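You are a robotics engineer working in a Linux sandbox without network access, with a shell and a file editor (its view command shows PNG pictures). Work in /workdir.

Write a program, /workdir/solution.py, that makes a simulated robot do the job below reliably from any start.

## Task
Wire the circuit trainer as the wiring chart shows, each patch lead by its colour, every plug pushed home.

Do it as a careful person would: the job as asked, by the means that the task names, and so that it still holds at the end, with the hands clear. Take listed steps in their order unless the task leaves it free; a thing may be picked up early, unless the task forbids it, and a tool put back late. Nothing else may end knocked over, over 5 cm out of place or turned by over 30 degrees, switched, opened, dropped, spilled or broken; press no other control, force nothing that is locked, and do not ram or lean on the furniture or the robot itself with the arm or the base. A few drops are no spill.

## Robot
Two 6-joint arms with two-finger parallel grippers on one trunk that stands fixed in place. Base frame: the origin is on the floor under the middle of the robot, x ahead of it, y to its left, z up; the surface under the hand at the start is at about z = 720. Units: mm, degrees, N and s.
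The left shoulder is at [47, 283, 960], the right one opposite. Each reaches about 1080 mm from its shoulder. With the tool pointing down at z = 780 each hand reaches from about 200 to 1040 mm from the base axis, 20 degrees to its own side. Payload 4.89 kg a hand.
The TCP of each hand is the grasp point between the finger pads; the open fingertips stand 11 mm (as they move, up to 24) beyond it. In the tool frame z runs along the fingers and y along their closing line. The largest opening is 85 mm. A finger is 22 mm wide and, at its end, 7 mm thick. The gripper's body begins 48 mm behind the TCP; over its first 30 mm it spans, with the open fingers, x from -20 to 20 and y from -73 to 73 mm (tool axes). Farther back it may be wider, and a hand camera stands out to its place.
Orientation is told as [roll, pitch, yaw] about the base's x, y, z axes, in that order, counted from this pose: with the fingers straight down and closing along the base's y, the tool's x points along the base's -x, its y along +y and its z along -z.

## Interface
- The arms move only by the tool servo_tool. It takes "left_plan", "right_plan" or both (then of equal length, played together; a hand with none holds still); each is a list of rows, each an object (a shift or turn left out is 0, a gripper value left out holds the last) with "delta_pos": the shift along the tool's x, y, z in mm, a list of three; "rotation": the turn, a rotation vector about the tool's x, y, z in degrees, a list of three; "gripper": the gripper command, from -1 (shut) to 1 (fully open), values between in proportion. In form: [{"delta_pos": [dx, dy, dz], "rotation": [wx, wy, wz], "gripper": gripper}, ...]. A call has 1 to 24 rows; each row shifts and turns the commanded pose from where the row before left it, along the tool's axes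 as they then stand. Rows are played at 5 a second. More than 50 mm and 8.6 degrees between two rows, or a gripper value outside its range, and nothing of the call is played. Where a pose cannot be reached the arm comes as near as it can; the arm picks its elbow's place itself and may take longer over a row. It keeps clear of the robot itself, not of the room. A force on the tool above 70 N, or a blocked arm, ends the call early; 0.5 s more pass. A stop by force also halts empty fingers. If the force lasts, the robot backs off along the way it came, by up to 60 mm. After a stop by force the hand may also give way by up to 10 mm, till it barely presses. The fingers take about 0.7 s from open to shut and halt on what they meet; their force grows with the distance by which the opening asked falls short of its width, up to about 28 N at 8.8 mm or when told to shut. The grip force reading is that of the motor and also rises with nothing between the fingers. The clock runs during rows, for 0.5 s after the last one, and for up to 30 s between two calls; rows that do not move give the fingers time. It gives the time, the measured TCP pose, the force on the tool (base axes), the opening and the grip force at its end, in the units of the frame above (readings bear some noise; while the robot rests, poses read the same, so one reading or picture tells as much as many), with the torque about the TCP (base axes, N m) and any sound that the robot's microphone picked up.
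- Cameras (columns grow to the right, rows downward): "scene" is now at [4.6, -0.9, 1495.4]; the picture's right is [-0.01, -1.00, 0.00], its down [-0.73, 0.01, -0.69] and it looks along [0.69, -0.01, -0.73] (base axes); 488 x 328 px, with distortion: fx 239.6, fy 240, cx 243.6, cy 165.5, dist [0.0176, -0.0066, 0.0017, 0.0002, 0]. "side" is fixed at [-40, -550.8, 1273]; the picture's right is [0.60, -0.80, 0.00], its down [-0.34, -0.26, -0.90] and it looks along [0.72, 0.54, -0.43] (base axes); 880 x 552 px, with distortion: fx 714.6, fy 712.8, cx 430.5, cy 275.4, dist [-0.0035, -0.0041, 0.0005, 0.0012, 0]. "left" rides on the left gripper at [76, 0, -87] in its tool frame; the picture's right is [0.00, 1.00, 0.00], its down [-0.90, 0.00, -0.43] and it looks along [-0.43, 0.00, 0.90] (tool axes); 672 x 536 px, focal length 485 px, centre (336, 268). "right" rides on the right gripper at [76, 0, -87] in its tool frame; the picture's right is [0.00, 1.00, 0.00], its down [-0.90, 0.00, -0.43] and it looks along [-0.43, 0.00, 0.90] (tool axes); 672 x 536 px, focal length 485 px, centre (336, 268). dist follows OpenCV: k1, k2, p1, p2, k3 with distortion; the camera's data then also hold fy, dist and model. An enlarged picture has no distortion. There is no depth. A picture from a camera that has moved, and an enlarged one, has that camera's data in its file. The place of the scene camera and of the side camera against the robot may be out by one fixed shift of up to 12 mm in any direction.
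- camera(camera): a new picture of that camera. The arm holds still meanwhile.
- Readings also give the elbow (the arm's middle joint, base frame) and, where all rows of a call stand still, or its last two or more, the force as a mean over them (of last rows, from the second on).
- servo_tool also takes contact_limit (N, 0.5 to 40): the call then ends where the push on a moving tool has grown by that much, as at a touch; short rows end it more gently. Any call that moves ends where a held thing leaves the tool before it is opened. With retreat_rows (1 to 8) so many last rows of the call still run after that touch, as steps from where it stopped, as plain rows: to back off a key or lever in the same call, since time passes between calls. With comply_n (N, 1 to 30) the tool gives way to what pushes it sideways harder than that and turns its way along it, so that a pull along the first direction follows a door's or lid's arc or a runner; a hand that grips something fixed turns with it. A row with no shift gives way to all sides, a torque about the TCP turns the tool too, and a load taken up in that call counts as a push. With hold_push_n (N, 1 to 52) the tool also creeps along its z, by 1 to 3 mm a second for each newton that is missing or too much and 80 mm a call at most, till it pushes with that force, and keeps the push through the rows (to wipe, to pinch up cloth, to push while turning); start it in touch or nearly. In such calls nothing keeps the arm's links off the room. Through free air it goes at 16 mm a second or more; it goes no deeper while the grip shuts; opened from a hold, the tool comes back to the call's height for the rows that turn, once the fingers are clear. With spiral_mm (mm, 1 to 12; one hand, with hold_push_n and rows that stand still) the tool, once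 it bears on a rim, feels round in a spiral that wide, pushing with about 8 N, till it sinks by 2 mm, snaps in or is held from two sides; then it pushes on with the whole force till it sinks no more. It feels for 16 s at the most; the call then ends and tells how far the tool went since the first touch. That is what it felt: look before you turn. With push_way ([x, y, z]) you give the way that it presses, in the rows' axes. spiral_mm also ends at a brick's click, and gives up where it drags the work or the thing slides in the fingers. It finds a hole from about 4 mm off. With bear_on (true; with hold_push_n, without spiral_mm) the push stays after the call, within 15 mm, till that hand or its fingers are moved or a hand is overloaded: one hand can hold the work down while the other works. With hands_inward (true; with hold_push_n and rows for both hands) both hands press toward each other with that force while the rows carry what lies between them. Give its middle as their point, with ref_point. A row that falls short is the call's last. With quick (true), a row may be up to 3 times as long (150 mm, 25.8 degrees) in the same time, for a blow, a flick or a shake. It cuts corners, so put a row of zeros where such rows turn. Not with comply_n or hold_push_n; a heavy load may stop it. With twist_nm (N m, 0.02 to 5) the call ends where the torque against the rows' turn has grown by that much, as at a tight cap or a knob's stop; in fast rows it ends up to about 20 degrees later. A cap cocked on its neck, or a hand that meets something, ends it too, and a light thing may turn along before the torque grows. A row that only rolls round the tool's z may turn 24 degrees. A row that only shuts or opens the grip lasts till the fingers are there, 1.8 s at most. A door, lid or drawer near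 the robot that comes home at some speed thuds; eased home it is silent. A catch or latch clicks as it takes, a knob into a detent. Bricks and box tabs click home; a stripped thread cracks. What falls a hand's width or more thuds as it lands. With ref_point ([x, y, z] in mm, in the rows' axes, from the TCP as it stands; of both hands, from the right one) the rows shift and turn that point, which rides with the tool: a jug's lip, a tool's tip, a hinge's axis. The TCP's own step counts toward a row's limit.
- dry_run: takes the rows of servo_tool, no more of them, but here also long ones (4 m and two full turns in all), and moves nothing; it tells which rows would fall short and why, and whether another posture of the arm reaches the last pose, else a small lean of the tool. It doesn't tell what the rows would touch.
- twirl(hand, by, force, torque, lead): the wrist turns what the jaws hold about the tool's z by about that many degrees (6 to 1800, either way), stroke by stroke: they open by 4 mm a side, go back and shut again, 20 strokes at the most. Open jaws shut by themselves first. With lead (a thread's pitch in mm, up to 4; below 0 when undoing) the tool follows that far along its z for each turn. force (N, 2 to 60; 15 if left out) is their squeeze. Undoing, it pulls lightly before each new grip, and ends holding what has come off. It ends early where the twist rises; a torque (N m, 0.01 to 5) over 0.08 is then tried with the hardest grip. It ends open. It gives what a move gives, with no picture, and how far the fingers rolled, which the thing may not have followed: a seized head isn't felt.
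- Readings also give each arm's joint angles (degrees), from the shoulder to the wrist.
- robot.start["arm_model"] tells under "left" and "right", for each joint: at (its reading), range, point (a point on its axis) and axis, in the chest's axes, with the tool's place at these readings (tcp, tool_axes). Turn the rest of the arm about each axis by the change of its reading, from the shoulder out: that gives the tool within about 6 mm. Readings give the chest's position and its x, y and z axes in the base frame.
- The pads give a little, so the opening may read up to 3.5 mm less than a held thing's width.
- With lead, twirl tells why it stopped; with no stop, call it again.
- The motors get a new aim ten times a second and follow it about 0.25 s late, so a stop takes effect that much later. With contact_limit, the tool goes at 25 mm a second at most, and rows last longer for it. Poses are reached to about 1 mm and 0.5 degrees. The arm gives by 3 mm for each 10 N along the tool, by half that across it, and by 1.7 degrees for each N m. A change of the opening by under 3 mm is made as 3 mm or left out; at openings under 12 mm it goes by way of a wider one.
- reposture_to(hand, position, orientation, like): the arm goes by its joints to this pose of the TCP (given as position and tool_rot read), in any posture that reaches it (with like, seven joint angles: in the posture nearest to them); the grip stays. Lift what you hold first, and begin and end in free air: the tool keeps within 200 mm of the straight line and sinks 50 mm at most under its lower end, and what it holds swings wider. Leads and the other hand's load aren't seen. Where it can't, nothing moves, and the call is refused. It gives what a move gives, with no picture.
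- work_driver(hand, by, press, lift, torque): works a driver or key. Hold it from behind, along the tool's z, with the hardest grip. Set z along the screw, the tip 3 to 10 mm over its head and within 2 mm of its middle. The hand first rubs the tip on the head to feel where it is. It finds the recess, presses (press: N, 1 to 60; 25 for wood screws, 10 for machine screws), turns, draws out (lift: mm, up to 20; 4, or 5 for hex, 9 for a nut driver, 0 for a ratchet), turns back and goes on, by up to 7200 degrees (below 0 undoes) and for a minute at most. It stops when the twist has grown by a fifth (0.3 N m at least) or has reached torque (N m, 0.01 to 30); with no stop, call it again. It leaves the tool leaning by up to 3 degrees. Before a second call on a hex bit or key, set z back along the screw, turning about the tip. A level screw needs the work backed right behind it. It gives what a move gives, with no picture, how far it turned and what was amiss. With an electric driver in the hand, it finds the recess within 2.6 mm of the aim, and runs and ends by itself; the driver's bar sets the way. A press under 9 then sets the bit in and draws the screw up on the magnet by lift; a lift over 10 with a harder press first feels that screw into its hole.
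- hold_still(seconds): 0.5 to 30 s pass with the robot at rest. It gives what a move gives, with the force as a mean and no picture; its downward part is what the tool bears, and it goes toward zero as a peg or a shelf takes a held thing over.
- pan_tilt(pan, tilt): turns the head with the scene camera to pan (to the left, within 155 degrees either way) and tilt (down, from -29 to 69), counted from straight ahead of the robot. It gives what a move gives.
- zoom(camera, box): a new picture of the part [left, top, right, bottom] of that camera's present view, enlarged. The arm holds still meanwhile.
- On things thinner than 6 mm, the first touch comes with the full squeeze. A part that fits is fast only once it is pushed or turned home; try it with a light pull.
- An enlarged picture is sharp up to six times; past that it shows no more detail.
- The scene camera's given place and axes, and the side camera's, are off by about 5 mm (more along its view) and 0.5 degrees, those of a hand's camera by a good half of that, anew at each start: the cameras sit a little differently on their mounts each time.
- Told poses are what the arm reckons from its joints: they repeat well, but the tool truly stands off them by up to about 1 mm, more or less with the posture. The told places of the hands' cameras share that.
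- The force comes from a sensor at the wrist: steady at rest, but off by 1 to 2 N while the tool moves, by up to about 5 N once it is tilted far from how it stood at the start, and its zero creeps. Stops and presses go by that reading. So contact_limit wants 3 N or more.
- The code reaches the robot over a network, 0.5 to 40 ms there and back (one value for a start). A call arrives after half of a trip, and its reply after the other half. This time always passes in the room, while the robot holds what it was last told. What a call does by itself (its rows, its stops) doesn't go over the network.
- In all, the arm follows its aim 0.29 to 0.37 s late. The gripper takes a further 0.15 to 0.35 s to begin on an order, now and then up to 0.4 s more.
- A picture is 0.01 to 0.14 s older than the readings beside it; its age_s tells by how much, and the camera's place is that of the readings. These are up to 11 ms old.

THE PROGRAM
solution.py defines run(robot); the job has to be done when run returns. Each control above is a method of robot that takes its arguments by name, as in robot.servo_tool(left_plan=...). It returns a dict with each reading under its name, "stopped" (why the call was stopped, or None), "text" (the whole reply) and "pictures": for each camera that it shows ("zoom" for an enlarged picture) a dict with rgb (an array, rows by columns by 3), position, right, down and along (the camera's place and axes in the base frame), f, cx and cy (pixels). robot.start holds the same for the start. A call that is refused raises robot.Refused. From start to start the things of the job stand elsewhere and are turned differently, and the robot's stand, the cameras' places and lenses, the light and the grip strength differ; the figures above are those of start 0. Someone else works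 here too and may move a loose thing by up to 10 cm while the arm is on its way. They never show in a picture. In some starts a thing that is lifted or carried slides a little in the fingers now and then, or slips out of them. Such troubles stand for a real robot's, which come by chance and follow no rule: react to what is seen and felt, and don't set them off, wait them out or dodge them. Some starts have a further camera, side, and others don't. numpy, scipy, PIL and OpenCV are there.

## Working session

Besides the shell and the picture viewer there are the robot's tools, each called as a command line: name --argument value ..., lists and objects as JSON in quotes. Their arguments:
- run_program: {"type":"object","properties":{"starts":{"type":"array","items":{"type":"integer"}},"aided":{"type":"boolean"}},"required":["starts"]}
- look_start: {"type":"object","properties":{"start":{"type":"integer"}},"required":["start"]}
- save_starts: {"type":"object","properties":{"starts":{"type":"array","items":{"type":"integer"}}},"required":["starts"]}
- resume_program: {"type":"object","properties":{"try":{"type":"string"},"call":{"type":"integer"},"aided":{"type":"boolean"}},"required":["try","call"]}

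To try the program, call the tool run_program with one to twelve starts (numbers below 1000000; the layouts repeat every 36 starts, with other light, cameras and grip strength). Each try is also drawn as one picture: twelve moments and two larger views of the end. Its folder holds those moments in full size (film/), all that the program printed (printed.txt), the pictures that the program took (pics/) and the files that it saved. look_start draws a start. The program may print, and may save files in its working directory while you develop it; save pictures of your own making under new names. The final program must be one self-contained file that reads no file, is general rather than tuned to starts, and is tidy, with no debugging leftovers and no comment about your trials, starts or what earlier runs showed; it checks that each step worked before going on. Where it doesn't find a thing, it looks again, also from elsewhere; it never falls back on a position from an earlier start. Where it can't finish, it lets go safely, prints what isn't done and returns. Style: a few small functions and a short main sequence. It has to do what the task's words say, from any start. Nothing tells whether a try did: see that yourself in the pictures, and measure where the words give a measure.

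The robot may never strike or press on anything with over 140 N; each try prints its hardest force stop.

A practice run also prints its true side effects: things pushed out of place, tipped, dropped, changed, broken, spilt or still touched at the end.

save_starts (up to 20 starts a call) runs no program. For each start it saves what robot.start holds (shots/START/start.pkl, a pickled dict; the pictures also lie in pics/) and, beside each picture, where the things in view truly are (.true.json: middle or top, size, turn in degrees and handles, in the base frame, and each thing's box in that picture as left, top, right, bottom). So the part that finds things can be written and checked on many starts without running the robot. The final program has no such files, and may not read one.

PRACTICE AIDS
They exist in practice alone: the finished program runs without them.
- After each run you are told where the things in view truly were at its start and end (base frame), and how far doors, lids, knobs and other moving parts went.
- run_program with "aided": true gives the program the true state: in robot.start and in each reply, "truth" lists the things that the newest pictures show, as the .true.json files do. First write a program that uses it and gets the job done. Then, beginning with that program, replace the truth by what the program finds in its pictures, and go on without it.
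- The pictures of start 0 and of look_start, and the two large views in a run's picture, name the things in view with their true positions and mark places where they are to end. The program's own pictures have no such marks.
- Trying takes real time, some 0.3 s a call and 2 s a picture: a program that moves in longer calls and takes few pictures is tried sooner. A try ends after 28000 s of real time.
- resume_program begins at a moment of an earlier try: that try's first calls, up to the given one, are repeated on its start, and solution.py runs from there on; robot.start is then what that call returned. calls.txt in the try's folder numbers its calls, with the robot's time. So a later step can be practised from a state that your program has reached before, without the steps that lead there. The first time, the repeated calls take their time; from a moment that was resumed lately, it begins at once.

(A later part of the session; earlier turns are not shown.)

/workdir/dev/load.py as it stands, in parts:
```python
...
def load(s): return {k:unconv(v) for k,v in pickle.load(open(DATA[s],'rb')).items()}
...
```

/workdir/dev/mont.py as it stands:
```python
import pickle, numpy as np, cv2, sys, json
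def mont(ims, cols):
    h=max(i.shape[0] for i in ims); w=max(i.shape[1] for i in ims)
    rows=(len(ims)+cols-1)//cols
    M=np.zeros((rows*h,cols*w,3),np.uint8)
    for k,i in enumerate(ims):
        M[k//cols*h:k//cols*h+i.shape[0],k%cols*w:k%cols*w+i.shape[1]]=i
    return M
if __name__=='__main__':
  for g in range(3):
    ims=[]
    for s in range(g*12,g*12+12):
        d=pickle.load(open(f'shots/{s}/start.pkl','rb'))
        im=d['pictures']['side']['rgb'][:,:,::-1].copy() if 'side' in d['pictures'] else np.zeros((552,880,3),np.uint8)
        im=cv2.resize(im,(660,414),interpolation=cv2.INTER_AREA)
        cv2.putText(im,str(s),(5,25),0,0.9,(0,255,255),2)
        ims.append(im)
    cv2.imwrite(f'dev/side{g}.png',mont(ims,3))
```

run_program --starts '[126,127,128,129,130,131,132,133,135,136,137,138]'

```text
start 126: the program ran to its end; ended at 1348 s after 788 calls; force stops 0; side effects: none; picture: runs/047_start126/film.png
truly, at the start (base frame, mm): red patch lead middle [578.0, 376.0, 732.0]; red patch plug middle [672.0, 442.0, 726.0], turned 65.0 degrees; red patch plug middle [664.0, 323.0, 757.0], turned -89.0 degrees; black patch lead middle [636.0, 226.0, 735.0]; black patch plug middle [665.0, 273.0, 757.0], turned -89.0 degrees; black patch plug middle [752.0, 234.0, 726.0], turned 93.0 degrees; yellow patch lead middle [572.0, -186.0, 737.0]; yellow patch plug middle [671.0, -162.0, 757.0], turned -89.0 degrees; yellow patch plug middle [671.0, -207.0, 757.0], turned -89.0 degrees; blue patch lead middle [757.0, -213.0, 744.0]; blue patch plug middle [708.0, -235.0, 735.0], turned 32.0 degrees; blue patch plug middle [702.0, -301.0, 741.0], turned 53.0 degrees; circuit trainer middle [613.0, 33.0, 778.0], turned -89.0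 degrees; wiring chart middle [911.0, -63.0, 853.0], turned -82.0 degrees; trainer kit board middle [558.0, 32.0, 733.0], turned -89.0 degrees
truly, at the end (base frame, mm): red patch lead middle [524.0, 147.0, 776.0]; red patch plug middle [593.0, 157.0, 783.0], turned -145.0 degrees; red patch plug middle [595.0, 87.0, 783.0], turned -75.0 degrees; black patch lead middle [594.0, 73.0, 786.0]; black patch plug middle [551.0, 87.0, 783.0], turned -86.0 degrees; black patch plug middle [596.0, -28.0, 783.0], turned 68.0 degrees; yellow patch lead middle [501.0, -89.0, 769.0]; yellow patch plug middle [597.0, -93.0, 783.0], turned -148.0 degrees; yellow patch plug middle [552.0, -28.0, 783.0], turned -89.0 degrees; blue patch lead middle [540.0, 19.0, 803.0]; blue patch plug middle [550.0, 157.0, 783.0], turned -154.0 degrees; blue patch plug middle [553.0, -93.0, 783.0], turned -69.0 degrees
Trying again: the plug did not go home in socket N
All leads are wired.

start 127: the program ran to its end; ended at 1419 s after 832 calls; force stops 0; side effects: none; picture: runs/047_start127/film.png
truly, at the start (base frame, mm): red patch lead middle [634.0, 355.0, 735.0]; red patch plug middle [706.0, 440.0, 726.0], turned 44.0 degrees; red patch plug middle [739.0, 334.0, 757.0], turned -92.0 degrees; black patch lead middle [709.0, 281.0, 747.0]; black patch plug middle [781.0, 292.0, 735.0], turned -86.0 degrees; black patch plug middle [806.0, 239.0, 726.0], turned -2.0 degrees; yellow patch lead middle [688.0, -159.0, 742.0]; yellow patch plug middle [770.0, -152.0, 735.0], turned -92.0 degrees; yellow patch plug middle [773.0, -195.0, 735.0], turned 24.0 degrees; blue patch lead middle [693.0, -320.0, 735.0]; blue patch plug middle [757.0, -249.0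, 735.0], turned -44.0 degrees; blue patch plug middle [747.0, -316.0, 735.0], turned 107.0 degrees; circuit trainer middle [674.0, 47.0, 778.0], turned -92.0 degrees; trainer kit board middle [619.0, 48.0, 733.0], turned -92.0 degrees
truly, at the end (base frame, mm): red patch lead middle [650.0, 194.0, 780.0]; red patch plug middle [668.0, 194.0, 783.0], turned 39.0 degrees; red patch plug middle [660.0, 124.0, 783.0], turned -74.0 degrees; black patch lead middle [637.0, 153.0, 797.0]; black patch plug middle [616.0, 129.0, 783.0], turned -153.0 degrees; black patch plug middle [647.0, 10.0, 783.0], turned -171.0 degrees; yellow patch lead middle [626.0, -57.0, 797.0]; yellow patch plug middle [604.0, 15.0, 783.0], turned -101.0 degrees; yellow patch plug middle [640.0, -54.0, 783.0], turned 39.0 degrees; blue patch lead middle [606.0, 63.0, 782.0]; blue patch plug middle [596.0, -50.0, 783.0], turned -153.0 degrees; blue patch plug middle [624.0, 199.0, 783.0], turned -166.0 degrees
All leads are wired.

start 128: the program ran to its end; ended at 1529 s after 941 calls; force stops 1, the hardest at 120 N; side effects: none; picture: runs/047_start128/film.png
truly, at the start (base frame, mm): red patch lead middle [641.0, 331.0, 741.0]; red patch plug middle [673.0, 385.0, 757.0], turned -90.0 degrees; red patch plug middle [701.0, 324.0, 735.0], turned 5.0 degrees; black patch lead middle [656.0, 244.0, 740.0]; black patch plug middle [736.0, 303.0, 726.0], turned -6.0 degrees; black patch plug middle [757.0, 181.0, 726.0], turned -14.0 degrees; yellow patch lead middle [711.0, -127.0, 783.0]; yellow patch plug middle [737.0, -138.0, 726.0], turned -1.0 degrees; yellow patch plug middle [717.0, -189.0, 735.0], turned 25.0 degrees; blue patch lead middle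 [650.0, -261.0, 738.0]; blue patch plug middle [703.0, -222.0, 735.0], turned 2.0 degrees; blue patch plug middle [653.0, -314.0, 735.0], turned 90.0 degrees; circuit trainer middle [618.0, 50.0, 778.0], turned -90.0 degrees; trainer kit board middle [563.0, 50.0, 733.0], turned -90.0 degrees; wiring chart middle [881.0, 109.0, 853.0], turned -90.0 degrees
truly, at the end (base frame, mm): red patch lead middle [609.0, 165.0, 780.0]; red patch plug middle [600.0, 175.0, 783.0], turned -41.0 degrees; red patch plug middle [600.0, 105.0, 783.0], turned 169.0 degrees; black patch lead middle [594.0, 112.0, 785.0]; black patch plug middle [556.0, 105.0, 783.0], turned -95.0 degrees; black patch plug middle [600.0, -10.0, 783.0], turned 158.0 degrees; yellow patch lead middle [527.0, 18.0, 765.0]; yellow patch plug middle [600.0, -75.0, 783.0], turned 169.0 degrees; yellow patch plug middle [556.0, -10.0, 783.0], turned -95.0 degrees; blue patch lead middle [575.0, 2.0, 795.0]; blue patch plug middle [556.0, 175.0, 783.0], turned 4.0 degrees; blue patch plug middle [556.0, -75.0, 783.0], turned -66.0 degrees
Trying again: the plug did not go home in socket 13
Trying again: the fingers did not close on the plug
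All leads are wired.

start 129: the program ran to its end; ended at 1427 s after 856 calls; force stops 0; side effects: none; picture: runs/047_start129/film.png
truly, at the start (base frame, mm): red patch lead middle [613.0, 238.0, 737.0]; red patch plug middle [711.0, 262.0, 757.0], turned -89.0 degrees; red patch plug middle [711.0, 217.0, 757.0], turned -89.0 degrees; black patch lead middle [761.0, 190.0, 749.0]; black patch plug middle [813.0, 212.0, 726.0], turned 25.0 degrees; black patch plug middle [809.0, 93.0, 726.0], turned -42.0 degrees; yellow patch lead middle [619.0, -291.0, 737.0]; yellow patch plug middle [718.0, -268.0, 757.0], turned -89.0 degrees; yellow patch plug middle [718.0, -313.0, 757.0], turned -89.0 degrees; blue patch lead middle [715.0, -406.0, 736.0]; blue patch plug middle [743.0, -340.0, 735.0], turned 11.0 degrees; blue patch plug middle [736.0, -466.0, 727.0], turned 114.0 degrees; circuit trainer middle [660.0, -73.0, 778.0], turned -89.0 degrees; trainer kit board middle [605.0, -74.0, 733.0], turned -89.0 degrees; wiring chart middle [946.0, -70.0, 853.0], turned -92.0 degrees
truly, at the end (base frame, mm): red patch lead middle [662.0, 48.0, 788.0]; red patch plug middle [641.0, 51.0, 783.0], turned -151.0 degrees; red patch plug middle [642.0, -18.0, 783.0], turned -62.0 degrees; black patch lead middle [598.0, -28.0, 786.0]; black patch plug middle [598.0, -19.0, 783.0], turned -61.0 degrees; black patch plug middle [643.0, -134.0, 783.0], turned -142.0 degrees; yellow patch lead middle [547.0, -196.0, 769.0]; yellow patch plug middle [644.0, -199.0, 783.0], turned -145.0 degrees; yellow patch plug middle [599.0, -134.0, 783.0], turned -86.0 degrees; blue patch lead middle [591.0, -33.0, 788.0]; blue patch plug middle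 [597.0, 51.0, 783.0], turned -90.0 degrees; blue patch plug middle [600.0, -199.0, 783.0], turned -167.0 degrees
Trying again: the right hand did not arrive (stopped in row 4 (right hand): the force on the tool changed by as much as was asked; the commanded pose now lies on the row's line, as far along as the tool got)
All leads are wired.

start 130: the program ran to its end; ended at 1244 s after 781 calls; force stops 0; side effects: none; picture: runs/047_start130/film.png
truly, at the start (base frame, mm): red patch lead middle [643.0, 247.0, 752.0]; red patch plug middle [670.0, 331.0, 726.0], turned 83.0 degrees; red patch plug middle [699.0, 233.0, 735.0], turned 5.0 degrees; black patch lead middle [666.0, 162.0, 748.0]; black patch plug middle [760.0, 157.0, 726.0], turned 32.0 degrees; black patch plug middle [741.0, 107.0, 727.0], turned -4.0 degrees; yellow patch lead middle [600.0, -296.0, 744.0]; yellow patch plug middle [673.0, -245.0, 757.0], turned -91.0 degrees; yellow patch plug middle [714.0, -309.0, 740.0], turned 34.0 degrees; blue patch lead middle [663.0, -361.0, 739.0]; blue patch plug middle [708.0, -387.0, 735.0], turned -14.0 degrees; blue patch plug middle [659.0, -445.0, 726.0], turned 7.0 degrees; wiring chart middle [880.0, -161.0, 853.0], turned -81.0 degrees; circuit trainer middle [618.0, -50.0, 778.0], turned -90.0 degrees; trainer kit board middle [563.0, -50.0, 733.0], turned -90.0 degrees
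truly, at the end (base frame, mm): red patch lead middle [615.0, 30.0, 787.0]; red patch plug middle [600.0, 5.0, 783.0], turned 103.0 degrees; red patch plug middle [600.0, 75.0, 783.0], turned 52.0 degrees; black patch lead middle [577.0, 10.0, 783.0]; black patch plug middle [556.0, 5.0, 783.0], turned -78.0 degrees; black patch plug middle [600.0, -110.0, 783.0], turned -154.0 degrees; yellow patch lead middle [514.0, -194.0, 759.0]; yellow patch plug middle [600.0, -175.0, 783.0], turned -29.0 degrees; yellow patch plug middle [556.0, -110.0, 783.0], turned -88.0 degrees; blue patch lead middle [554.0, -41.0, 804.0]; blue patch plug middle [556.0, 75.0, 783.0], turned -174.0 degrees; blue patch plug middle [556.0, -175.0, 783.0], turned -86.0 degrees
All leads are wired.

start 131: the program ran to its end; ended at 1427 s after 840 calls; force stops 0; side effects: none; picture: runs/047_start131/film.png
truly, at the start (base frame, mm): red patch lead middle [547.0, 366.0, 731.0]; red patch plug middle [633.0, 369.0, 726.0], turned -91.0 degrees; red patch plug middle [617.0, 281.0, 757.0], turned -89.0 degrees; black patch lead middle [725.0, 281.0, 733.0]; black patch plug middle [644.0, 250.0, 735.0], turned 16.0 degrees; black patch plug middle [670.0, 178.0, 735.0], turned 53.0 degrees; yellow patch lead middle [612.0, -269.0, 750.0]; yellow patch plug middle [666.0, -211.0, 735.0], turned -44.0 degrees; yellow patch plug middle [669.0, -255.0, 735.0], turned -90.0 degrees; blue patch lead middle [611.0, -320.0, 751.0]; blue patch plug middle [638.0, -381.0, 735.0], turned -90.0 degrees; blue patch plug middle [655.0, -416.0, 726.0], turned -103.0 degrees; circuit trainer middle [566.0, -10.0, 778.0], turned -89.0 degrees; wiring chart middle [812.0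, 30.0, 853.0], turned -90.0 degrees; trainer kit board middle [511.0, -11.0, 733.0], turned -89.0 degrees
truly, at the end (base frame, mm): red patch lead middle [595.0, 140.0, 772.0]; red patch plug middle [547.0, 45.0, 783.0], turned -177.0 degrees; red patch plug middle [546.0, 115.0, 783.0], turned -165.0 degrees; black patch lead middle [555.0, 60.0, 777.0]; black patch plug middle [549.0, -70.0, 783.0], turned -179.0 degrees; black patch plug middle [503.0, 45.0, 783.0], turned -67.0 degrees; yellow patch lead middle [463.0, -74.0, 766.0]; yellow patch plug middle [505.0, -70.0, 783.0], turned -87.0 degrees; yellow patch plug middle [550.0, -135.0, 783.0], turned 171.0 degrees; blue patch lead middle [522.0, -39.0, 788.0]; blue patch plug middle [502.0, 115.0, 783.0], turned -98.0 degrees; blue patch plug middle [506.0, -135.0, 783.0], turned -71.0 degrees
Trying again: the plug did not go home in socket N
All leads are wired.

start 132: the program ran to its end; ended at 1568 s after 1002 calls; force stops 0; side effects: none; picture: runs/047_start132/film.png
truly, at the start (base frame, mm): red patch lead middle [551.0, 365.0, 735.0]; red patch plug middle [632.0, 426.0, 728.0], turned 64.0 degrees; red patch plug middle [647.0, 337.0, 757.0], turned -86.0 degrees; black patch lead middle [670.0, 271.0, 745.0]; black patch plug middle [679.0, 301.0, 735.0], turned -9.0 degrees; black patch plug middle [752.0, 251.0, 726.0], turned 10.0 degrees; yellow patch lead middle [648.0, -150.0, 738.0]; yellow patch plug middle [710.0, -147.0, 735.0], turned -19.0 degrees; yellow patch plug middle [654.0, -212.0, 735.0], turned -19.0 degrees; blue patch lead middle [667.0, -319.0, 732.0]; blue patch plug middle [687.0, -242.0, 757.0], turned -86.0 degrees;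 blue patch plug middle [716.0, -285.0, 735.0], turned -178.0 degrees; circuit trainer middle [612.0, 44.0, 778.0], turned -86.0 degrees; trainer kit board middle [558.0, 40.0, 733.0], turned -86.0 degrees; wiring chart middle [906.0, -83.0, 853.0], turned -85.0 degrees
truly, at the end (base frame, mm): red patch lead middle [610.0, 145.0, 791.0]; red patch plug middle [591.0, 98.0, 783.0], turned -54.0 degrees; red patch plug middle [586.0, 167.0, 783.0], turned -158.0 degrees; black patch lead middle [550.0, 100.0, 785.0]; black patch plug middle [599.0, -17.0, 783.0], turned -158.0 degrees; black patch plug middle [547.0, 95.0, 783.0], turned -74.0 degrees; yellow patch lead middle [557.0, -60.0, 819.0]; yellow patch plug middle [603.0, -82.0, 783.0], turned -20.0 degrees; yellow patch plug middle [555.0, -20.0, 783.0], turned -112.0 degrees; blue patch lead middle [540.0, 28.0, 797.0]; blue patch plug middle [559.0, -85.0, 783.0], turned -91.0 degrees; blue patch plug middle [542.0, 164.0, 783.0], turned -124.0 degrees
All leads are wired.

start 133: the program ran to its end; ended at 1235 s after 754 calls; force stops 0; side effects: none; picture: runs/047_start133/film.png
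truly, at the start (base frame, mm): red patch lead middle [584.0, 285.0, 735.0]; red patch plug middle [689.0, 337.0, 729.0], turned 35.0 degrees; red patch plug middle [673.0, 240.0, 757.0], turned -90.0 degrees; black patch lead middle [671.0, 179.0, 741.0]; black patch plug middle [761.0, 161.0, 727.0], turned 87.0 degrees; black patch plug middle [673.0, 145.0, 757.0], turned -90.0 degrees; yellow patch lead middle [574.0, -267.0, 737.0]; yellow patch plug middle [673.0, -245.0, 757.0], turned -90.0 degrees; yellow patch plug middle [673.0, -290.0, 757.0], turned -90.0 degrees; blue patch lead middle [596.0, -387.0, 735.0]; blue patch plug middle [640.0, -318.0, 735.0], turned -21.0 degrees; blue patch plug middle [683.0, -442.0, 726.0], turned -123.0 degrees; circuit trainer middle [618.0, -50.0, 778.0], turned -90.0 degrees
truly, at the end (base frame, mm): red patch lead middle [526.0, 62.0, 776.0]; red patch plug middle [600.0, 75.0, 783.0], turned -151.0 degrees; red patch plug middle [600.0, 5.0, 783.0], turned -71.0 degrees; black patch lead middle [577.0, -51.0, 783.0]; black patch plug middle [600.0, -110.0, 785.0], turned -116.0 degrees; black patch plug middle [556.0, 5.0, 783.0], turned -90.0 degrees; yellow patch lead middle [502.0, -168.0, 767.0]; yellow patch plug middle [601.0, -175.0, 783.0], turned -145.0 degrees; yellow patch plug middle [556.0, -110.0, 783.0], turned -85.0 degrees; blue patch lead middle [516.0, -73.0, 775.0]; blue patch plug middle [556.0, 75.0, 783.0], turned -92.0 degrees; blue patch plug middle [556.0, -175.0, 783.0], turned -111.0 degrees
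Trying again: the fingers did not close on the plug
All leads are wired.

start 135: the program ran to its end; ended at 1633 s after 997 calls; force stops 0; side effects: none; picture: runs/047_start135/film.png
truly, at the start (base frame, mm): red patch lead middle [754.0, 362.0, 733.0]; red patch plug middle [673.0, 349.0, 726.0], turned 60.0 degrees; red patch plug middle [685.0, 288.0, 758.0], turned 104.0 degrees; black patch lead middle [695.0, 153.0, 742.0]; black patch plug middle [740.0, 154.0, 729.0], turned -68.0 degrees; black patch plug middle [766.0, 124.0, 726.0], turned 87.0 degrees; yellow patch lead middle [574.0, -267.0, 737.0]; yellow patch plug middle [673.0, -245.0, 757.0], turned -90.0 degrees; yellow patch plug middle [673.0, -290.0, 757.0], turned -90.0 degrees; blue patch lead middle [663.0, -457.0, 732.0]; blue patch plug middle [709.0, -357.0, 735.0], turned -136.0 degrees; blue patch plug middle [698.0, -431.0, 729.0], turned 143.0 degrees; circuit trainer middle [618.0, -50.0, 778.0], turned -90.0 degrees; trainer kit board middle [563.0, -50.0, 733.0], turned -90.0 degrees; wiring chart middle [896.0, -153.0, 853.0], turned -97.0 degrees
truly, at the end (base frame, mm): red patch lead middle [562.0, 89.0, 773.0]; red patch plug middle [601.0, 6.0, 783.0], turned 101.0 degrees; red patch plug middle [601.0, 76.0, 783.0], turned -155.0 degrees; black patch lead middle [565.0, -50.0, 789.0]; black patch plug middle [557.0, 6.0, 783.0], turned -73.0 degrees; black patch plug middle [601.0, -109.0, 783.0], turned -36.0 degrees; yellow patch lead middle [499.0, -165.0, 765.0]; yellow patch plug middle [601.0, -174.0, 783.0], turned -136.0 degrees; yellow patch plug middle [557.0, -109.0, 783.0], turned -95.0 degrees; blue patch lead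 middle [501.0, -65.0, 793.0]; blue patch plug middle [557.0, -174.0, 783.0], turned -83.0 degrees; blue patch plug middle [557.0, 76.0, 783.0], turned 11.0 degrees
Trying again: the plug still sits tight
Trying again: the fingers did not close on the plug
All leads are wired.

start 136: the program ran to its end; ended at 1200 s after 712 calls; force stops 0; side effects: none; picture: runs/047_start136/film.png
truly, at the start (base frame, mm): red patch lead middle [586.0, 322.0, 737.0]; red patch plug middle [685.0, 343.0, 757.0], turned -91.0 degrees; red patch plug middle [684.0, 298.0, 757.0], turned -91.0 degrees; black patch lead middle [689.0, 218.0, 751.0]; black patch plug middle [715.0, 214.0, 735.0], turned 159.0 degrees; black patch plug middle [756.0, 179.0, 729.0], turned 11.0 degrees; yellow patch lead middle [672.0, -215.0, 749.0]; yellow patch plug middle [763.0, -199.0, 726.0], turned -30.0 degrees; yellow patch plug middle [762.0, -247.0, 726.0], turned -48.0 degrees; blue patch lead middle [696.0, -368.0, 733.0]; blue patch plug middle [708.0, -306.0, 735.0], turned 134.0 degrees; blue patch plug middle [694.0, -415.0, 726.0], turned -13.0 degrees; wiring chart middle [907.0, 84.0, 853.0], turned -87.0 degrees; circuit trainer middle [623.0, 9.0, 778.0], turned -91.0 degrees; trainer kit board middle [568.0, 10.0, 733.0], turned -91.0 degrees
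truly, at the end (base frame, mm): red patch lead middle [532.0, 121.0, 776.0]; red patch plug middle [608.0, 134.0, 783.0], turned -144.0 degrees; red patch plug middle [606.0, 64.0, 783.0], turned -68.0 degrees; black patch lead middle [559.0, 35.0, 784.0]; black patch plug middle [562.0, 65.0, 783.0], turned -132.0 degrees; black patch plug middle [604.0, -51.0, 783.0], turned -137.0 degrees; yellow patch lead middle [563.0, -122.0, 768.0]; yellow patch plug middle [602.0, -116.0, 783.0], turned 175.0 degrees; yellow patch plug middle [560.0, -50.0, 783.0], turned -147.0 degrees; blue patch lead middle [520.0, 7.0, 777.0]; blue patch plug middle [564.0, 135.0, 783.0], turned -131.0 degrees; blue patch plug middle [559.0, -115.0, 783.0], turned -91.0 degrees
All leads are wired.

start 137: the program ran to its end; ended at 1293 s after 802 calls; force stops 0; side effects: none; picture: runs/047_start137/film.png
truly, at the start (base frame, mm): red patch lead middle [486.0, 337.0, 732.0]; red patch plug middle [583.0, 393.0, 726.0], turned 66.0 degrees; red patch plug middle [570.0, 281.0, 757.0], turned -91.0 degrees; black patch lead middle [543.0, 213.0, 749.0]; black patch plug middle [623.0, 252.0, 735.0], turned -22.0 degrees; black patch plug middle [628.0, 162.0, 734.0], turned 16.0 degrees; yellow patch lead middle [564.0, -191.0, 762.0]; yellow patch plug middle [608.0, -213.0, 735.0], turned -91.0 degrees; yellow patch plug middle [597.0, -246.0, 735.0], turned 175.0 degrees; blue patch lead middle [514.0, -358.0, 742.0]; blue patch plug middle [564.0, -298.0, 757.0], turned -91.0 degrees; blue patch plug middle [603.0, -387.0, 726.0], turned -99.0 degrees; wiring chart middle [790.0, -38.0, 853.0], turned -90.0 degrees; circuit trainer middle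 [512.0, -8.0, 778.0], turned -91.0 degrees; trainer kit board middle [457.0, -7.0, 733.0], turned -91.0 degrees
truly, at the end (base frame, mm): red patch lead middle [429.0, 113.0, 784.0]; red patch plug middle [495.0, 117.0, 783.0], turned -159.0 degrees; red patch plug middle [495.0, 47.0, 783.0], turned -80.0 degrees; black patch lead middle [494.0, 26.0, 780.0]; black patch plug middle [451.0, 48.0, 783.0], turned -94.0 degrees; black patch plug middle [493.0, -68.0, 783.0], turned 37.0 degrees; yellow patch lead middle [422.0, -145.0, 762.0]; yellow patch plug middle [493.0, -133.0, 783.0], turned -19.0 degrees; yellow patch plug middle [449.0, -67.0, 783.0], turned -117.0 degrees; blue patch lead middle [444.0, -53.0, 780.0]; blue patch plug middle [449.0, -132.0, 783.0], turned -87.0 degrees; blue patch plug middle [451.0, 118.0, 783.0], turned -27.0 degrees
Trying again: the right hand did not arrive (stopped in row 2 (right hand): the held thing left the tool; the commanded pose is now the measured one)
All leads are wired.

start 138: the program ran to its end; ended at 1303 s after 776 calls; force stops 0; side effects: none; picture: runs/047_start138/film.png
truly, at the start (base frame, mm): red patch lead middle [557.0, 383.0, 731.0]; red patch plug middle [606.0, 384.0, 730.0], turned 61.0 degrees; red patch plug middle [573.0, 290.0, 757.0], turned -90.0 degrees; black patch lead middle [649.0, 213.0, 734.0]; black patch plug middle [613.0, 223.0, 735.0], turned 21.0 degrees; black patch plug middle [650.0, 142.0, 728.0], turned 0.0 degrees; yellow patch lead middle [544.0, -240.0, 742.0]; yellow patch plug middle [573.0, -195.0, 757.0], turned -90.0 degrees; yellow patch plug middle [603.0, -236.0, 735.0], turned 15.0 degrees; blue patch lead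 middle [509.0, -293.0, 756.0]; blue patch plug middle [618.0, -305.0, 735.0], turned 4.0 degrees; blue patch plug middle [573.0, -335.0, 757.0], turned -90.0 degrees; circuit trainer middle [518.0, 0.0, 778.0], turned -90.0 degrees; wiring chart middle [809.0, 5.0, 853.0], turned -89.0 degrees; trainer kit board middle [463.0, 0.0, 733.0], turned -90.0 degrees
truly, at the end (base frame, mm): red patch lead middle [498.0, 144.0, 770.0]; red patch plug middle [500.0, 125.0, 783.0], turned -149.0 degrees; red patch plug middle [500.0, 55.0, 783.0], turned -62.0 degrees; black patch lead middle [495.0, -12.0, 783.0]; black patch plug middle [500.0, -60.0, 783.0], turned -144.0 degrees; black patch plug middle [456.0, 55.0, 783.0], turned -38.0 degrees; yellow patch lead middle [483.0, -92.0, 807.0]; yellow patch plug middle [500.0, -125.0, 783.0], turned -26.0 degrees; yellow patch plug middle [456.0, -60.0, 783.0], turned -115.0 degrees; blue patch lead middle [441.0, -27.0, 798.0]; blue patch plug middle [456.0, 125.0, 783.0], turned -91.0 degrees; blue patch plug middle [456.0, -125.0, 783.0], turned -93.0 degrees
All leads are wired.
```

```bash
cd /workdir; ls runs/047_start133; ls runs/047_start133/pics | grep png | sort -n | tail -12; head -5 runs/047_start128/calls.txt; cat dev/dbg.py; cat dev/exp.py; cat dev/load.py
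```

```text
calls.txt
film
film.png
pics
printed.txt
solution.py
694_right.png
697_right.png
702_zoom.png
712_zoom.png
732_right.png
735_right.png
738_right.png
741_right.png
802_right.png
805_right.png
808_right.png
811_right.png
1 2.5 s servo_tool
2 5.1 s servo_tool
3 5.1 s zoom
4 5.4 s dry_run
5 8.6 s servo_tool


import pickle, time, builtins, traceback, os
np.set_printoptions(suppress=True, precision=2, linewidth=200)
LOG = open('dbg.txt', 'w')
DBG = {'t': 0.0, 'n': 0, 'truth': [], 'views': [], 'events': []}
LAST = [None, 0]
def print(*a, **k):
    if a and str(a[0]).startswith('Trying'):
        LAST[1] = LAST[1] + 1 if LAST[0] == DBG['n'] else 0; LAST[0] = DBG['n']
        if LAST[1] > 3: return
    builtins.print('%6.1f #%d' % (DBG['t'], DBG['n']), *[round(float(x), 2) if isinstance(x, (float, np.floating)) else x for x in a], file=LOG, flush=True)
class Spy:
    def __init__(self, robot): self.r = robot; self.start = robot.start; self.Refused = robot.Refused
    def __getattr__(self, name):
        def call(**k):
            if DBG['t'] > 4200: raise RuntimeError('too long')
            r = getattr(self.r, name)(**k)
            DBG['t'] = r.get('t', DBG['t']); DBG['n'] += 1; DBG['text'] = r['text']
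            if r.get('pictures') and 'truth' in r: DBG['truth'] = r['truth']
            if 'heard' in r['text']: print('      heard' if 'snap' in r['text'] else '  heard', r['text'].split('heard')[1][:40].split('\n')[0])
            if r.get('stopped') and 'force on the tool changed' not in r['stopped']: print('  STOP', r['stopped'][:100 + 150 * ('passed' in r['stopped'])])
            return r
        return call
_vi = View.__init__
def _view_init(self, picture, hand=None):
    _vi(self, picture, hand); self.id = len(DBG['views']); self.truth = DBG['truth']; self.t = DBG['t']
    DBG['views'].append(dict({k: v for k, v in vars(self).items() if k != 'maps'}, told=tuple(self.told), camera=tuple(self.camera),
        rgb=cv2.imencode('.jpg', np.asarray(picture['rgb'], np.uint8), [1, 98, cv2.IMWRITE_JPEG_SAMPLING_FACTOR, cv2.IMWRITE_JPEG_SAMPLING_FACTOR_444])[1]))
View.__init__ = _view_init
def plain(x):
    if isinstance(x, View): return x.id
    if isinstance(x, Room): return ('Room', tuple(x.kit), tuple(x.chart), set(x.plugged), x.prints, tuple(x.slid))
    if isinstance(x, Hand): return ('Hand', x.side, tuple(x.aim), x.opening, x.load)
    if isinstance(x, Job): return ('Job', plain(x.room), plain(x.on_panel), plain(x.failed), dict(x.moves), plain(x.hand))
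    if isinstance(x, (Pose, Plug, Grasp, Plan)): return (type(x).__name__,) + tuple(plain(y) for y in x)
    if isinstance(x, (list, tuple)): return [plain(y) for y in x]
    if isinstance(x, dict): return {k: plain(v) for k, v in x.items()}
    return x
def truth_of(view, colour, plug):
    T = [t for t in view.truth if t['name'] == colour + ' patch plug']
    if not T: return ''
    t = min(T, key=lambda t: norm(plug.centre + 7 * plug.pin - t['centre']))
    return 'err %.0f' % norm(plug.centre + 7 * plug.pin - t['centre'])
def spy(owner, name, after=None, before=None):
    f = owner[name] if isinstance(owner, dict) else getattr(owner, name)
    def g(*a, **k):
        e = dict(name=name, t=DBG['t'], n=DBG['n'], args=plain(a), v=len(DBG['views'])); DBG['events'].append(e); e['i'] = len(DBG['events']) - 1
        if before: before(e, *a)
        r = f(*a, **k); e['out'] = plain(r)
        if after: after(e, r, *a)
        return r
    if isinstance(owner, dict): owner[name] = g
    else: setattr(owner, name, g)
def ints(v): return ','.join('%.0f' % x for x in v)
def _lp(e, r, job, views, colour, spot):
    K = job.room.kit
    print('e%d' % e['i'], colour, 'v%d+%d' % (views[0].id, len(views)), '@' + ints(K.local(spot[None])[0, :2]), ' | '.join('%s pin %s s%.2f %s' % (ints(K.local(p.centre[None])[0]), ints(10 * p.pin @ K.R), p.score, truth_of(views[-1], colour, p)) for p in r))
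def _co(e, job, colour, plan, *a):
    h = plan.plug.within(plan.grasp.pose)
    print('e%d PLAN' % e['i'], plan.hand.side[0], colour, ints(job.room.kit.local(plan.plug.centre[None])[0]), '->', plan.terminal, 'slack %.0f' % plan.grasp.slack if plan.grasp.slack else 'lean %d' % np.degrees(np.arctan2(h.pin[0], h.pin[2])),
          'cost %.1f/%.1f tilt %d' % (plan.cost, plan.grasp.cost, between(plan.grasp.pose.R[:, 2], -UP)))
def _cp(e, r, job, *a):
    near = {n: len(job.covering(c, n)) for c in COLOURS for n in job.wanted(c)}
    print('e%d PANEL v%d' % (e['i'], e['v']), 'home', ''.join(n + ' ' for n in sorted(job.home)), ''.join('PROUD ' + n for n in job.room.plugged - job.home), ' '.join('cov %s:%d' % x for x in near.items() if x[1]), 'slid ' + ints(place_of(job.room.slid)) if norm(job.room.slid.p) > 1.5 else '')
def _sp(e, r, views, room, colour, name):
    if name in room.plugged or r[0] > 0.2: print('      stand', name, 'fill %.2f s%.2f' % (r[0], r[1].score), (r[1].centre - room.socket(name) - 17 * UP).round(1))
def _la(e, r, hand, room, colour, plug, *a):
    class V: truth = DBG['truth']
    print('    look e%d v%d' % (e['i'], e['v']), ((r.centre - plug.centre) @ hand.pose.R).round(1), 'ang %.0f s%.2f' % (between(r.pin, plug.pin), r.score), truth_of(V, colour, r))
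spy(Job, 'loose_plugs', _lp); spy(Job, 'carry_out', before=_co); spy(Job, 'best_plan'); spy(Job, 'check_panel', _cp)
G = globals(); spy(G, 'look_again', _la); spy(G, 'standing_plug', _sp)
spy(G, 'sweep_aside', before=lambda e, hand, room, name, *a: print('e%d SWEEP' % e['i'], name))
def _si(e, r, hand, room, held, name):
    d = hand.pose.point(held.tip) - room.socket(name); y = hand.pose.R[:, 1]
    print('  set in', name, 'pecks', (DBG['n'] - e['n'] - 1) // 3, 'at %.1f %.1f depth %.1f' % (d @ np.cross(y, UP), d @ y, -d[2]), 'boot', ints(10 * hand.pose.R @ held.boot @ room.kit.R))
spy(G, 'set_in', _si)
spy(G, 'let_go', before=lambda e, hand, opening: opening == 28 and print('  laid at', ints(hand.kit.local(hand.pose.p[None])[0]), 'tilt %d' % between(hand.pose.R[:, 2], -UP)))
_play = Hand.play
def play(self, rows, **k):
    r = _play(self, rows, **k)
    if self.opening == 0 and (abs(self.force[2]) > 10 or 'gripper' in rows[0]): print('      force', self.force, 'z %.1f' % (self.pose.p[2] - (self.kit.p[2] if self.kit else 773) - 58.1), 'w', self.width)
    return r
Hand.play = play
_go = Hand.go
def go(self, path, **k):
    _go(self, path, **k)
    d = self.aim.p - path.p[-1]
    if norm(d) > 1.5: print('    drift', d.round(1))
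Hand.go = go
_reaches = Hand.reaches
def reaches(self, path):
    r = _reaches(self, path)
    if not r: print('    dry:', DBG['text'][:200].replace('\n', ' '))
    return r
Hand.reaches = reaches
_run = run
def run(robot):
    t0 = time.time()
    try: _run(Spy(robot))
    except Exception: print(traceback.format_exc()); builtins.print(traceback.format_exc()[-300:])
    print('real %.0f cpu %.0f' % (time.time() - t0, time.process_time()))
    dump(robot.start)
def dump(start):
    for k in range(0, len(DBG['views']), 80): pickle.dump(DBG['views'][k:k + 80], open('dbg_v%02d.pkl' % (k // 80), 'wb'))
    pickle.dump(dict(DBG, views=[], start={k: v for k, v in start.items() if k != 'pictures'}), open('dbg.pkl', 'wb'))
spy(G, 'unhook', before=lambda e, hand, room, anchor: print('  UNHOOK at', ints(room.kit.local(hand.pose.p[None])[0]), 'F', ints(hand.force), 'anchor', ints(room.kit.local(anchor[None])[0])),
    after=lambda e, r, hand, room, anchor: print('    drawn to', ints(room.kit.local(hand.pose.p[None])[0]), 'F', ints(hand.force)))

_rise = Hand.rise
def rise(self, room, height, limit=GUARD):
    r = _rise(self, room, height, limit)
    if r: print('  HELD BACK at', ints(room.kit.local(self.pose.p[None])[0]), 'F', ints(self.force), 'open', self.opening, 'limit', limit)
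    return r
Hand.rise = rise
def restore(robot, name, call, home=None):
    """Job as it was at the last check_panel/best_plan/carry_out before that call."""
    D = pickle.load(open('/workdir/runs/%s/dbg.pkl' % name, 'rb'))
    import glob
    for p in sorted(glob.glob('/workdir/runs/%s/dbg_v*.pkl' % name)): D['views'] += pickle.load(open(p, 'rb'))
    def back(x):
        if isinstance(x, tuple) and x and isinstance(x[0], str):
            if x[0] in ('Job', 'Hand', 'Room'): return x
            return globals()[x[0]](*[back(y) for y in x[1:]])
        return [back(y) for y in x] if isinstance(x, list) else x
    jobs = [e for e in D['events'] if e['args'] and isinstance(e['args'][0], tuple) and e['args'][0][0] == 'Job']
    e = [e for e in jobs if e['n'] <= call][-1]; J = e['args'][0]
    rb = Spy(robot); now = robot.start
    rb.start = dict(D['start'], pictures=pickle.load(open('/workdir/shots/0/start.pkl', 'rb'))['pictures'])
    job = Job(rb); r = J[1]
    room = job.room = Room(Pose(*r[1]), Pose(*r[2])); room.plugged = set(r[3]); room.prints = r[4]
    if len(r) > 5: room.slid = Pose(*r[5])
    for h in job.hands:
        h.reply = now; h.aim = h.pose; h.opening = 0.0 if h.width < 14.5 else float(round(h.width))
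        v = [v for v in D['views'] if v['side'] == h.side][8]; told, cam = Pose(*v['told']), Pose(*v['camera'])
        h.mount = np.r_[told.local(cam.p[None])[0], Rotation.from_matrix(told.R.T @ cam.R).as_rotvec(degrees=True)]; h.white = v['white']
        own = [x['args'][0] for x in jobs if x['args'][0][5][1] == h.side]
        h.kit = Pose(*own[0][1][1]) if own else room.kit
        if J[5][1] == h.side: job.hand = h
    job.on_panel = J[2]; job.moves = Counter(J[4]); job.home = set(room.plugged if home is None else home)
    job.wiring = {'red': ('L', '95'), 'black': ('13', '96'), 'yellow': ('A1', '14'), 'blue': ('N', 'A2')}
    DBG['n'] = call
    plans = [x for x in D['events'] if x['name'] == 'carry_out' and x['n'] <= call]
    plan = back(plans[-1]['args'][2]) if plans else None
    if plan: plan = plan._replace(hand=[h for h in job.hands if h.side == plan.hand[1]][0])
    return job, plan
def run(robot):
    try: body(robot)
    except Exception: print(traceback.format_exc()); builtins.print(traceback.format_exc()[-600:])
    dump(START)
START = {}

def fresh(robot, start):
    """A new Job in a resumed state."""
    rb = Spy(robot); now = robot.start
    rb.start = pickle.load(open('/workdir/shots/%d/start.pkl' % start, 'rb')); START.update(rb.start)
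    job = Job(rb)
    for h in job.hands: h.reply = now; h.aim = h.pose; h.opening = 0.0 if h.width < 14.5 else float(round(h.width))
    return job
import sys,glob,pickle,time,os
sys.path.insert(0,'/workdir/dev')
from mont import mont
for f in sorted(glob.glob('/workdir/src/*.py')): exec(compile(open(f).read(),f,'exec'))
np.set_printoptions(suppress=True,precision=2,linewidth=180)
def unconv(x):
    if isinstance(x,dict) and 'rgb' in x:
        v=View.__new__(View); v.__dict__.update(x); v.rgb=v.rgb.astype(np.float32); v.told=Pose(*v.told); v.camera=Pose(*v.camera); v.maps={}; return v
    if isinstance(x,tuple) and len(x)==2 and isinstance(x[0],np.ndarray): return Pose(*x)
    if isinstance(x,list): return [unconv(y) for y in x]
    return x
DATA={int(p.split('start')[1].split('/')[0]):p for p in glob.glob('/workdir/runs/00[89]_*/data.pkl')}
def load(s): return {k:unconv(v) for k,v in pickle.load(open(DATA[s],'rb')).items()}
def bgr(v): return np.ascontiguousarray(v.rgb[:,:,::-1].astype(np.uint8))
def show(ims,cols,sc=1,name='a'):
    cv2.imwrite(f'/workdir/dev/{name}.png',mont([cv2.resize(i,None,fx=sc,fy=sc,interpolation=cv2.INTER_AREA) for i in ims],cols))
def draw(v,plugs,pts=None,cord=None):
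    im=bgr(v)
    if pts is not None and len(pts):
        for q in v.project(pts): cv2.circle(im,tuple(q.round().astype(int)),0,(255,255,255),-1)
    for p in plugs:
        for q in v.project(outline(v,p.centre,p.pin)[0]): cv2.circle(im,tuple(q.round().astype(int)),1,(0,255,0),-1)
        for a,b,c in ((p.centre+17*p.pin,p.centre+31*p.pin,(255,0,255)),(p.centre+7*p.pin+7*p.boot,p.centre+7*p.pin+17*p.boot,(255,255,0))):
            cv2.line(im,*[tuple(v.project(x).round().astype(int)) for x in (a,b)],c,1)
    if cord is not None:
        for q in v.project(cord): cv2.circle(im,tuple(q.round().astype(int)),2,(255,0,255),-1)
    return im
def crop(im,v,p,r):
    c=np.clip(v.project(np.array(p,float)).astype(int),r,[im.shape[1]-r,im.shape[0]-r]); return im[c[1]-r:c[1]+r,c[0]-r:c[0]+r]
def refit_chart(D):
    pl,q=find_marks(D['chart','left'],CHART_RINGS,TABLE_Z,CHART_LEAN,place_of(D['chartpose']),(42,42,9))
    return standing_at(pl,TABLE_Z,CHART_LEAN)
class Run:
    def __init__(s,name):
        s.D=pickle.load(open(f'/workdir/runs/{name}/dbg.pkl','rb')); s.events=s.D['events']; s.cache={}
        for p in sorted(glob.glob(f'/workdir/runs/{name}/dbg_v*.pkl')): s.D['views']+=pickle.load(open(p,'rb'))
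    def view(s,i):
        x=dict(s.D['views'][i]); v=View.__new__(View); v.__dict__.update(x)
        v.rgb=cv2.imdecode(x['rgb'],1).astype(np.float32); v.told=Pose(*v.told); v.camera=Pose(*v.camera); v.maps={}; return v
    def prints(s,r):
        if 'p' not in s.cache:
            e=[e for e in s.events if e['name']=='check_panel'][0]; s.cache['p']=printed_places([s.view(e['v']+k) for k in range(4)],r)
        return s.cache['p']
    def back(s,x):
        if isinstance(x,tuple) and x and isinstance(x[0],str):
            k=x[0]
            if k=='Room': r=Room(Pose(*x[1]),Pose(*x[2])); r.plugged=set(x[3]); r.prints=x[4] if len(x)>4 else s.prints(r); r.slid=Pose(*x[5]) if len(x)>5 else r.slid; return r
            if k=='Hand':
                class R: pass
                rb=R(); rb.start=s.D['start']; rb.dry_run=lambda **k:{'text':'every row is in reach'}; h=Hand(rb,x[1]); h.aim=Pose(*x[2]); h.opening=x[3]; h.load=x[4] if len(x)>4 else h.load; return h
            if k=='Job':
                class R: pass
                rb=R(); rb.start=s.D["start"]; rb.dry_run=lambda **k:{"text":"every row is in reach"}; j=Job(rb); j.room=s.back(x[1]); j.on_panel=x[2]; j.failed=s.back(x[3]) if len(x)>5 else []; j.moves=Counter(x[4])
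                if len(x)>5: h=s.back(x[5]); j.hands=[h if o.side==h.side else o for o in j.hands]; j.hand=h
                for o in j.hands: o.aim=o.aim if len(x)>5 and o is j.hand else o.rest
                j.wiring={'red':('L','95'),'black':('13','96'),'yellow':('A1','14'),'blue':('N','A2')}; return j
            return globals()[k](*[s.back(y) for y in x[1:]])
        if isinstance(x,list): return [s.back(y) for y in x]
        return x
    def lp(s,i):
        e=s.events[i]; job,views,colour,spot=s.back(e['args']); return job,[s.view(k) for k in views],colour,spot,s.back(e.get('out'))
```

```bash
cd /workdir && python - <<'E'
import cv2,numpy as np,json
ims=[]
for n in (802,805,808,811):
    im=cv2.imread(f'runs/047_start133/pics/{n}_right.png'); j=json.load(open(f'runs/047_start133/pics/{n}_right.json'))
    P=np.array([600,-110,785.])-j['position']; x,y,z=[P@np.array(j[k]) for k in ('right','down','along')]
    f=j.get('f',485); u,v=int(336+f*x/z),int(268+f*y/z)
    ims.append(cv2.resize(im[v-50:v+50,u-50:u+50],None,fx=5,fy=5,interpolation=cv2.INTER_CUBIC))
cv2.imwrite('dev/b133.png',np.vstack([np.hstack(ims[:2]),np.hstack(ims[2:])]))
E
cat dev/exp.py; tail -75 runs/047_start133/calls.txt | awk '{printf "%s:%s:%s  ", $1,$2,substr($4,1,3)}'; grep -B3 -A3 "STOP" runs/046_start116/dbg.txt runs/046_start125/dbg.txt | cut -c1-300
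```

```text
def restore(robot, name, call, home=None):
    """Job as it was at the last check_panel/best_plan/carry_out before that call."""
    D = pickle.load(open('/workdir/runs/%s/dbg.pkl' % name, 'rb'))
    import glob
    for p in sorted(glob.glob('/workdir/runs/%s/dbg_v*.pkl' % name)): D['views'] += pickle.load(open(p, 'rb'))
    def back(x):
        if isinstance(x, tuple) and x and isinstance(x[0], str):
            if x[0] in ('Job', 'Hand', 'Room'): return x
            return globals()[x[0]](*[back(y) for y in x[1:]])
        return [back(y) for y in x] if isinstance(x, list) else x
    jobs = [e for e in D['events'] if e['args'] and isinstance(e['args'][0], tuple) and e['args'][0][0] == 'Job']
    e = [e for e in jobs if e['n'] <= call][-1]; J = e['args'][0]
    rb = Spy(robot); now = robot.start
    rb.start = dict(D['start'], pictures=pickle.load(open('/workdir/shots/0/start.pkl', 'rb'))['pictures'])
    job = Job(rb); r = J[1]
    room = job.room = Room(Pose(*r[1]), Pose(*r[2])); room.plugged = set(r[3]); room.prints = r[4]
    if len(r) > 5: room.slid = Pose(*r[5])
    for h in job.hands:
        h.reply = now; h.aim = h.pose; h.opening = 0.0 if h.width < 14.5 else float(round(h.width))
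        v = [v for v in D['views'] if v['side'] == h.side][8]; told, cam = Pose(*v['told']), Pose(*v['camera'])
        h.mount = np.r_[told.local(cam.p[None])[0], Rotation.from_matrix(told.R.T @ cam.R).as_rotvec(degrees=True)]; h.white = v['white']
        own = [x['args'][0] for x in jobs if x['args'][0][5][1] == h.side]
        h.kit = Pose(*own[0][1][1]) if own else room.kit
        if J[5][1] == h.side: job.hand = h
    job.on_panel = J[2]; job.moves = Counter(J[4]); job.home = set(room.plugged if home is None else home)
    job.wiring = {'red': ('L', '95'), 'black': ('13', '96'), 'yellow': ('A1', '14'), 'blue': ('N', 'A2')}
    DBG['n'] = call
    plans = [x for x in D['events'] if x['name'] == 'carry_out' and x['n'] <= call]
    plan = back(plans[-1]['args'][2]) if plans else None
    if plan: plan = plan._replace(hand=[h for h in job.hands if h.side == plan.hand[1]][0])
    return job, plan
def run(robot):
    try: body(robot)
    except Exception: print(traceback.format_exc()); builtins.print(traceback.format_exc()[-600:])
    dump(START)
START = {}

def fresh(robot, start):
    """A new Job in a resumed state."""
    rb = Spy(robot); now = robot.start
    rb.start = pickle.load(open('/workdir/shots/%d/start.pkl' % start, 'rb')); START.update(rb.start)
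    job = Job(rb)
    for h in job.hands: h.reply = now; h.aim = h.pose; h.opening = 0.0 if h.width < 14.5 else float(round(h.width))
    return job
680:1065.6:ser  681:1065.6:cam  682:1065.6:dry  683:1067.7:ser  684:1067.7:cam  685:1071.3:ser  686:1071.3:dry  687:1080.5:ser  688:1085.4:ser  689:1086.6:ser  690:1087.9:ser  691:1089.4:ser  692:1090.5:ser  693:1090.5:dry  694:1095.7:ser  695:1100.6:ser  696:1101.9:ser  697:1103.1:ser  698:1104.6:ser  699:1105.8:ser  700:1105.8:dry  701:1112.8:ser  702:1117.8:ser  703:1119.1:ser  704:1120.4:ser  705:1121.6:ser  706:1122.9:ser  707:1124.6:ser  708:1125.7:ser  709:1125.8:dry  710:1133.1:ser  711:1137.9:ser  712:1139.2:ser  713:1140.7:ser  714:1141.8:ser  715:1141.8:dry  716:1148.8:ser  717:1153.7:ser  718:1155.0:ser  719:1156.4:ser  720:1157.6:ser  721:1157.6:dry  722:1163.1:ser  723:1168.0:ser  724:1169.3:ser  725:1170.7:ser  726:1171.9:ser  727:1171.9:dry  728:1184.4:ser  729:1189.5:ser  730:1190.8:ser  731:1192.0:ser  732:1193.5:ser  733:1194.7:ser  734:1194.7:dry  735:1207.1:ser  736:1212.0:ser  737:1213.2:ser  738:1214.7:ser  739:1218.4:ser  740:1220.3:ser  741:1220.3:dry  742:1222.2:ser  743:1222.2:cam  744:1222.2:dry  745:1224.3:ser  746:1224.3:cam  747:1224.3:dry  748:1227.2:ser  749:1227.2:cam  750:1227.3:dry  751:1229.3:ser  752:1229.3:cam  753:1231.3:dry  754:1235.2:ser  runs/046_start116/dbg.txt-1110.9 #674     drift [-1.4  0.9 -0.2]
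runs/046_start116/dbg.txt-1115.7 #675       force [ 0.3  1.5 14.5] z 1.3 w 0.0
runs/046_start116/dbg.txt-1117.0 #676       force [-1.7  2.9 20.4] z 0.9 w 0.0
runs/046_start116/dbg.txt:1118.2 #677   STOP stopped in row 3 (right hand): the force on the tool passed its limit at 79 N (the readings are from after the stop); the commanded pose is now the measured one
runs/046_start116/dbg.txt-1120.7 #679       force [-0.9  2.1 10.4] z -0.7 w 0.0
runs/046_start116/dbg.txt-1122.0 #680       force [-1.9  1.9 17.2] z -0.6 w 0.0
runs/046_start116/dbg.txt-1123.2 #681       force [-2.6 -0.5 22. ] z -0.6 w 0.0
--
runs/046_start125/dbg.txt-1151.7 #716       force [-0.9 -0.6 15.6] z 1.7 w 0.0
runs/046_start125/dbg.txt-1153.0 #717       force [-2.5 -0.6 22.3] z 1.6 w 0.0
runs/046_start125/dbg.txt-1154.3 #718       force [-3.  -0.9 26.3] z 1.6 w 0.0
runs/046_start125/dbg.txt:1155.5 #719   STOP stopped in row 3 (right hand): the force on the tool passed its limit at 70 N (the readings are from after the stop); the commanded pose is now the measured one
runs/046_start125/dbg.txt-1158.1 #721       force [-3.3 -1.7 12.5] z -0.4 w 0.0
runs/046_start125/dbg.txt-1159.4 #722       force [-2.6 -2.  18.6] z -0.5 w 0.0
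runs/046_start125/dbg.txt-1175.5 #737       stand L fill 1.00 s0.90 [-0.1 -0.1 -2.2]
```

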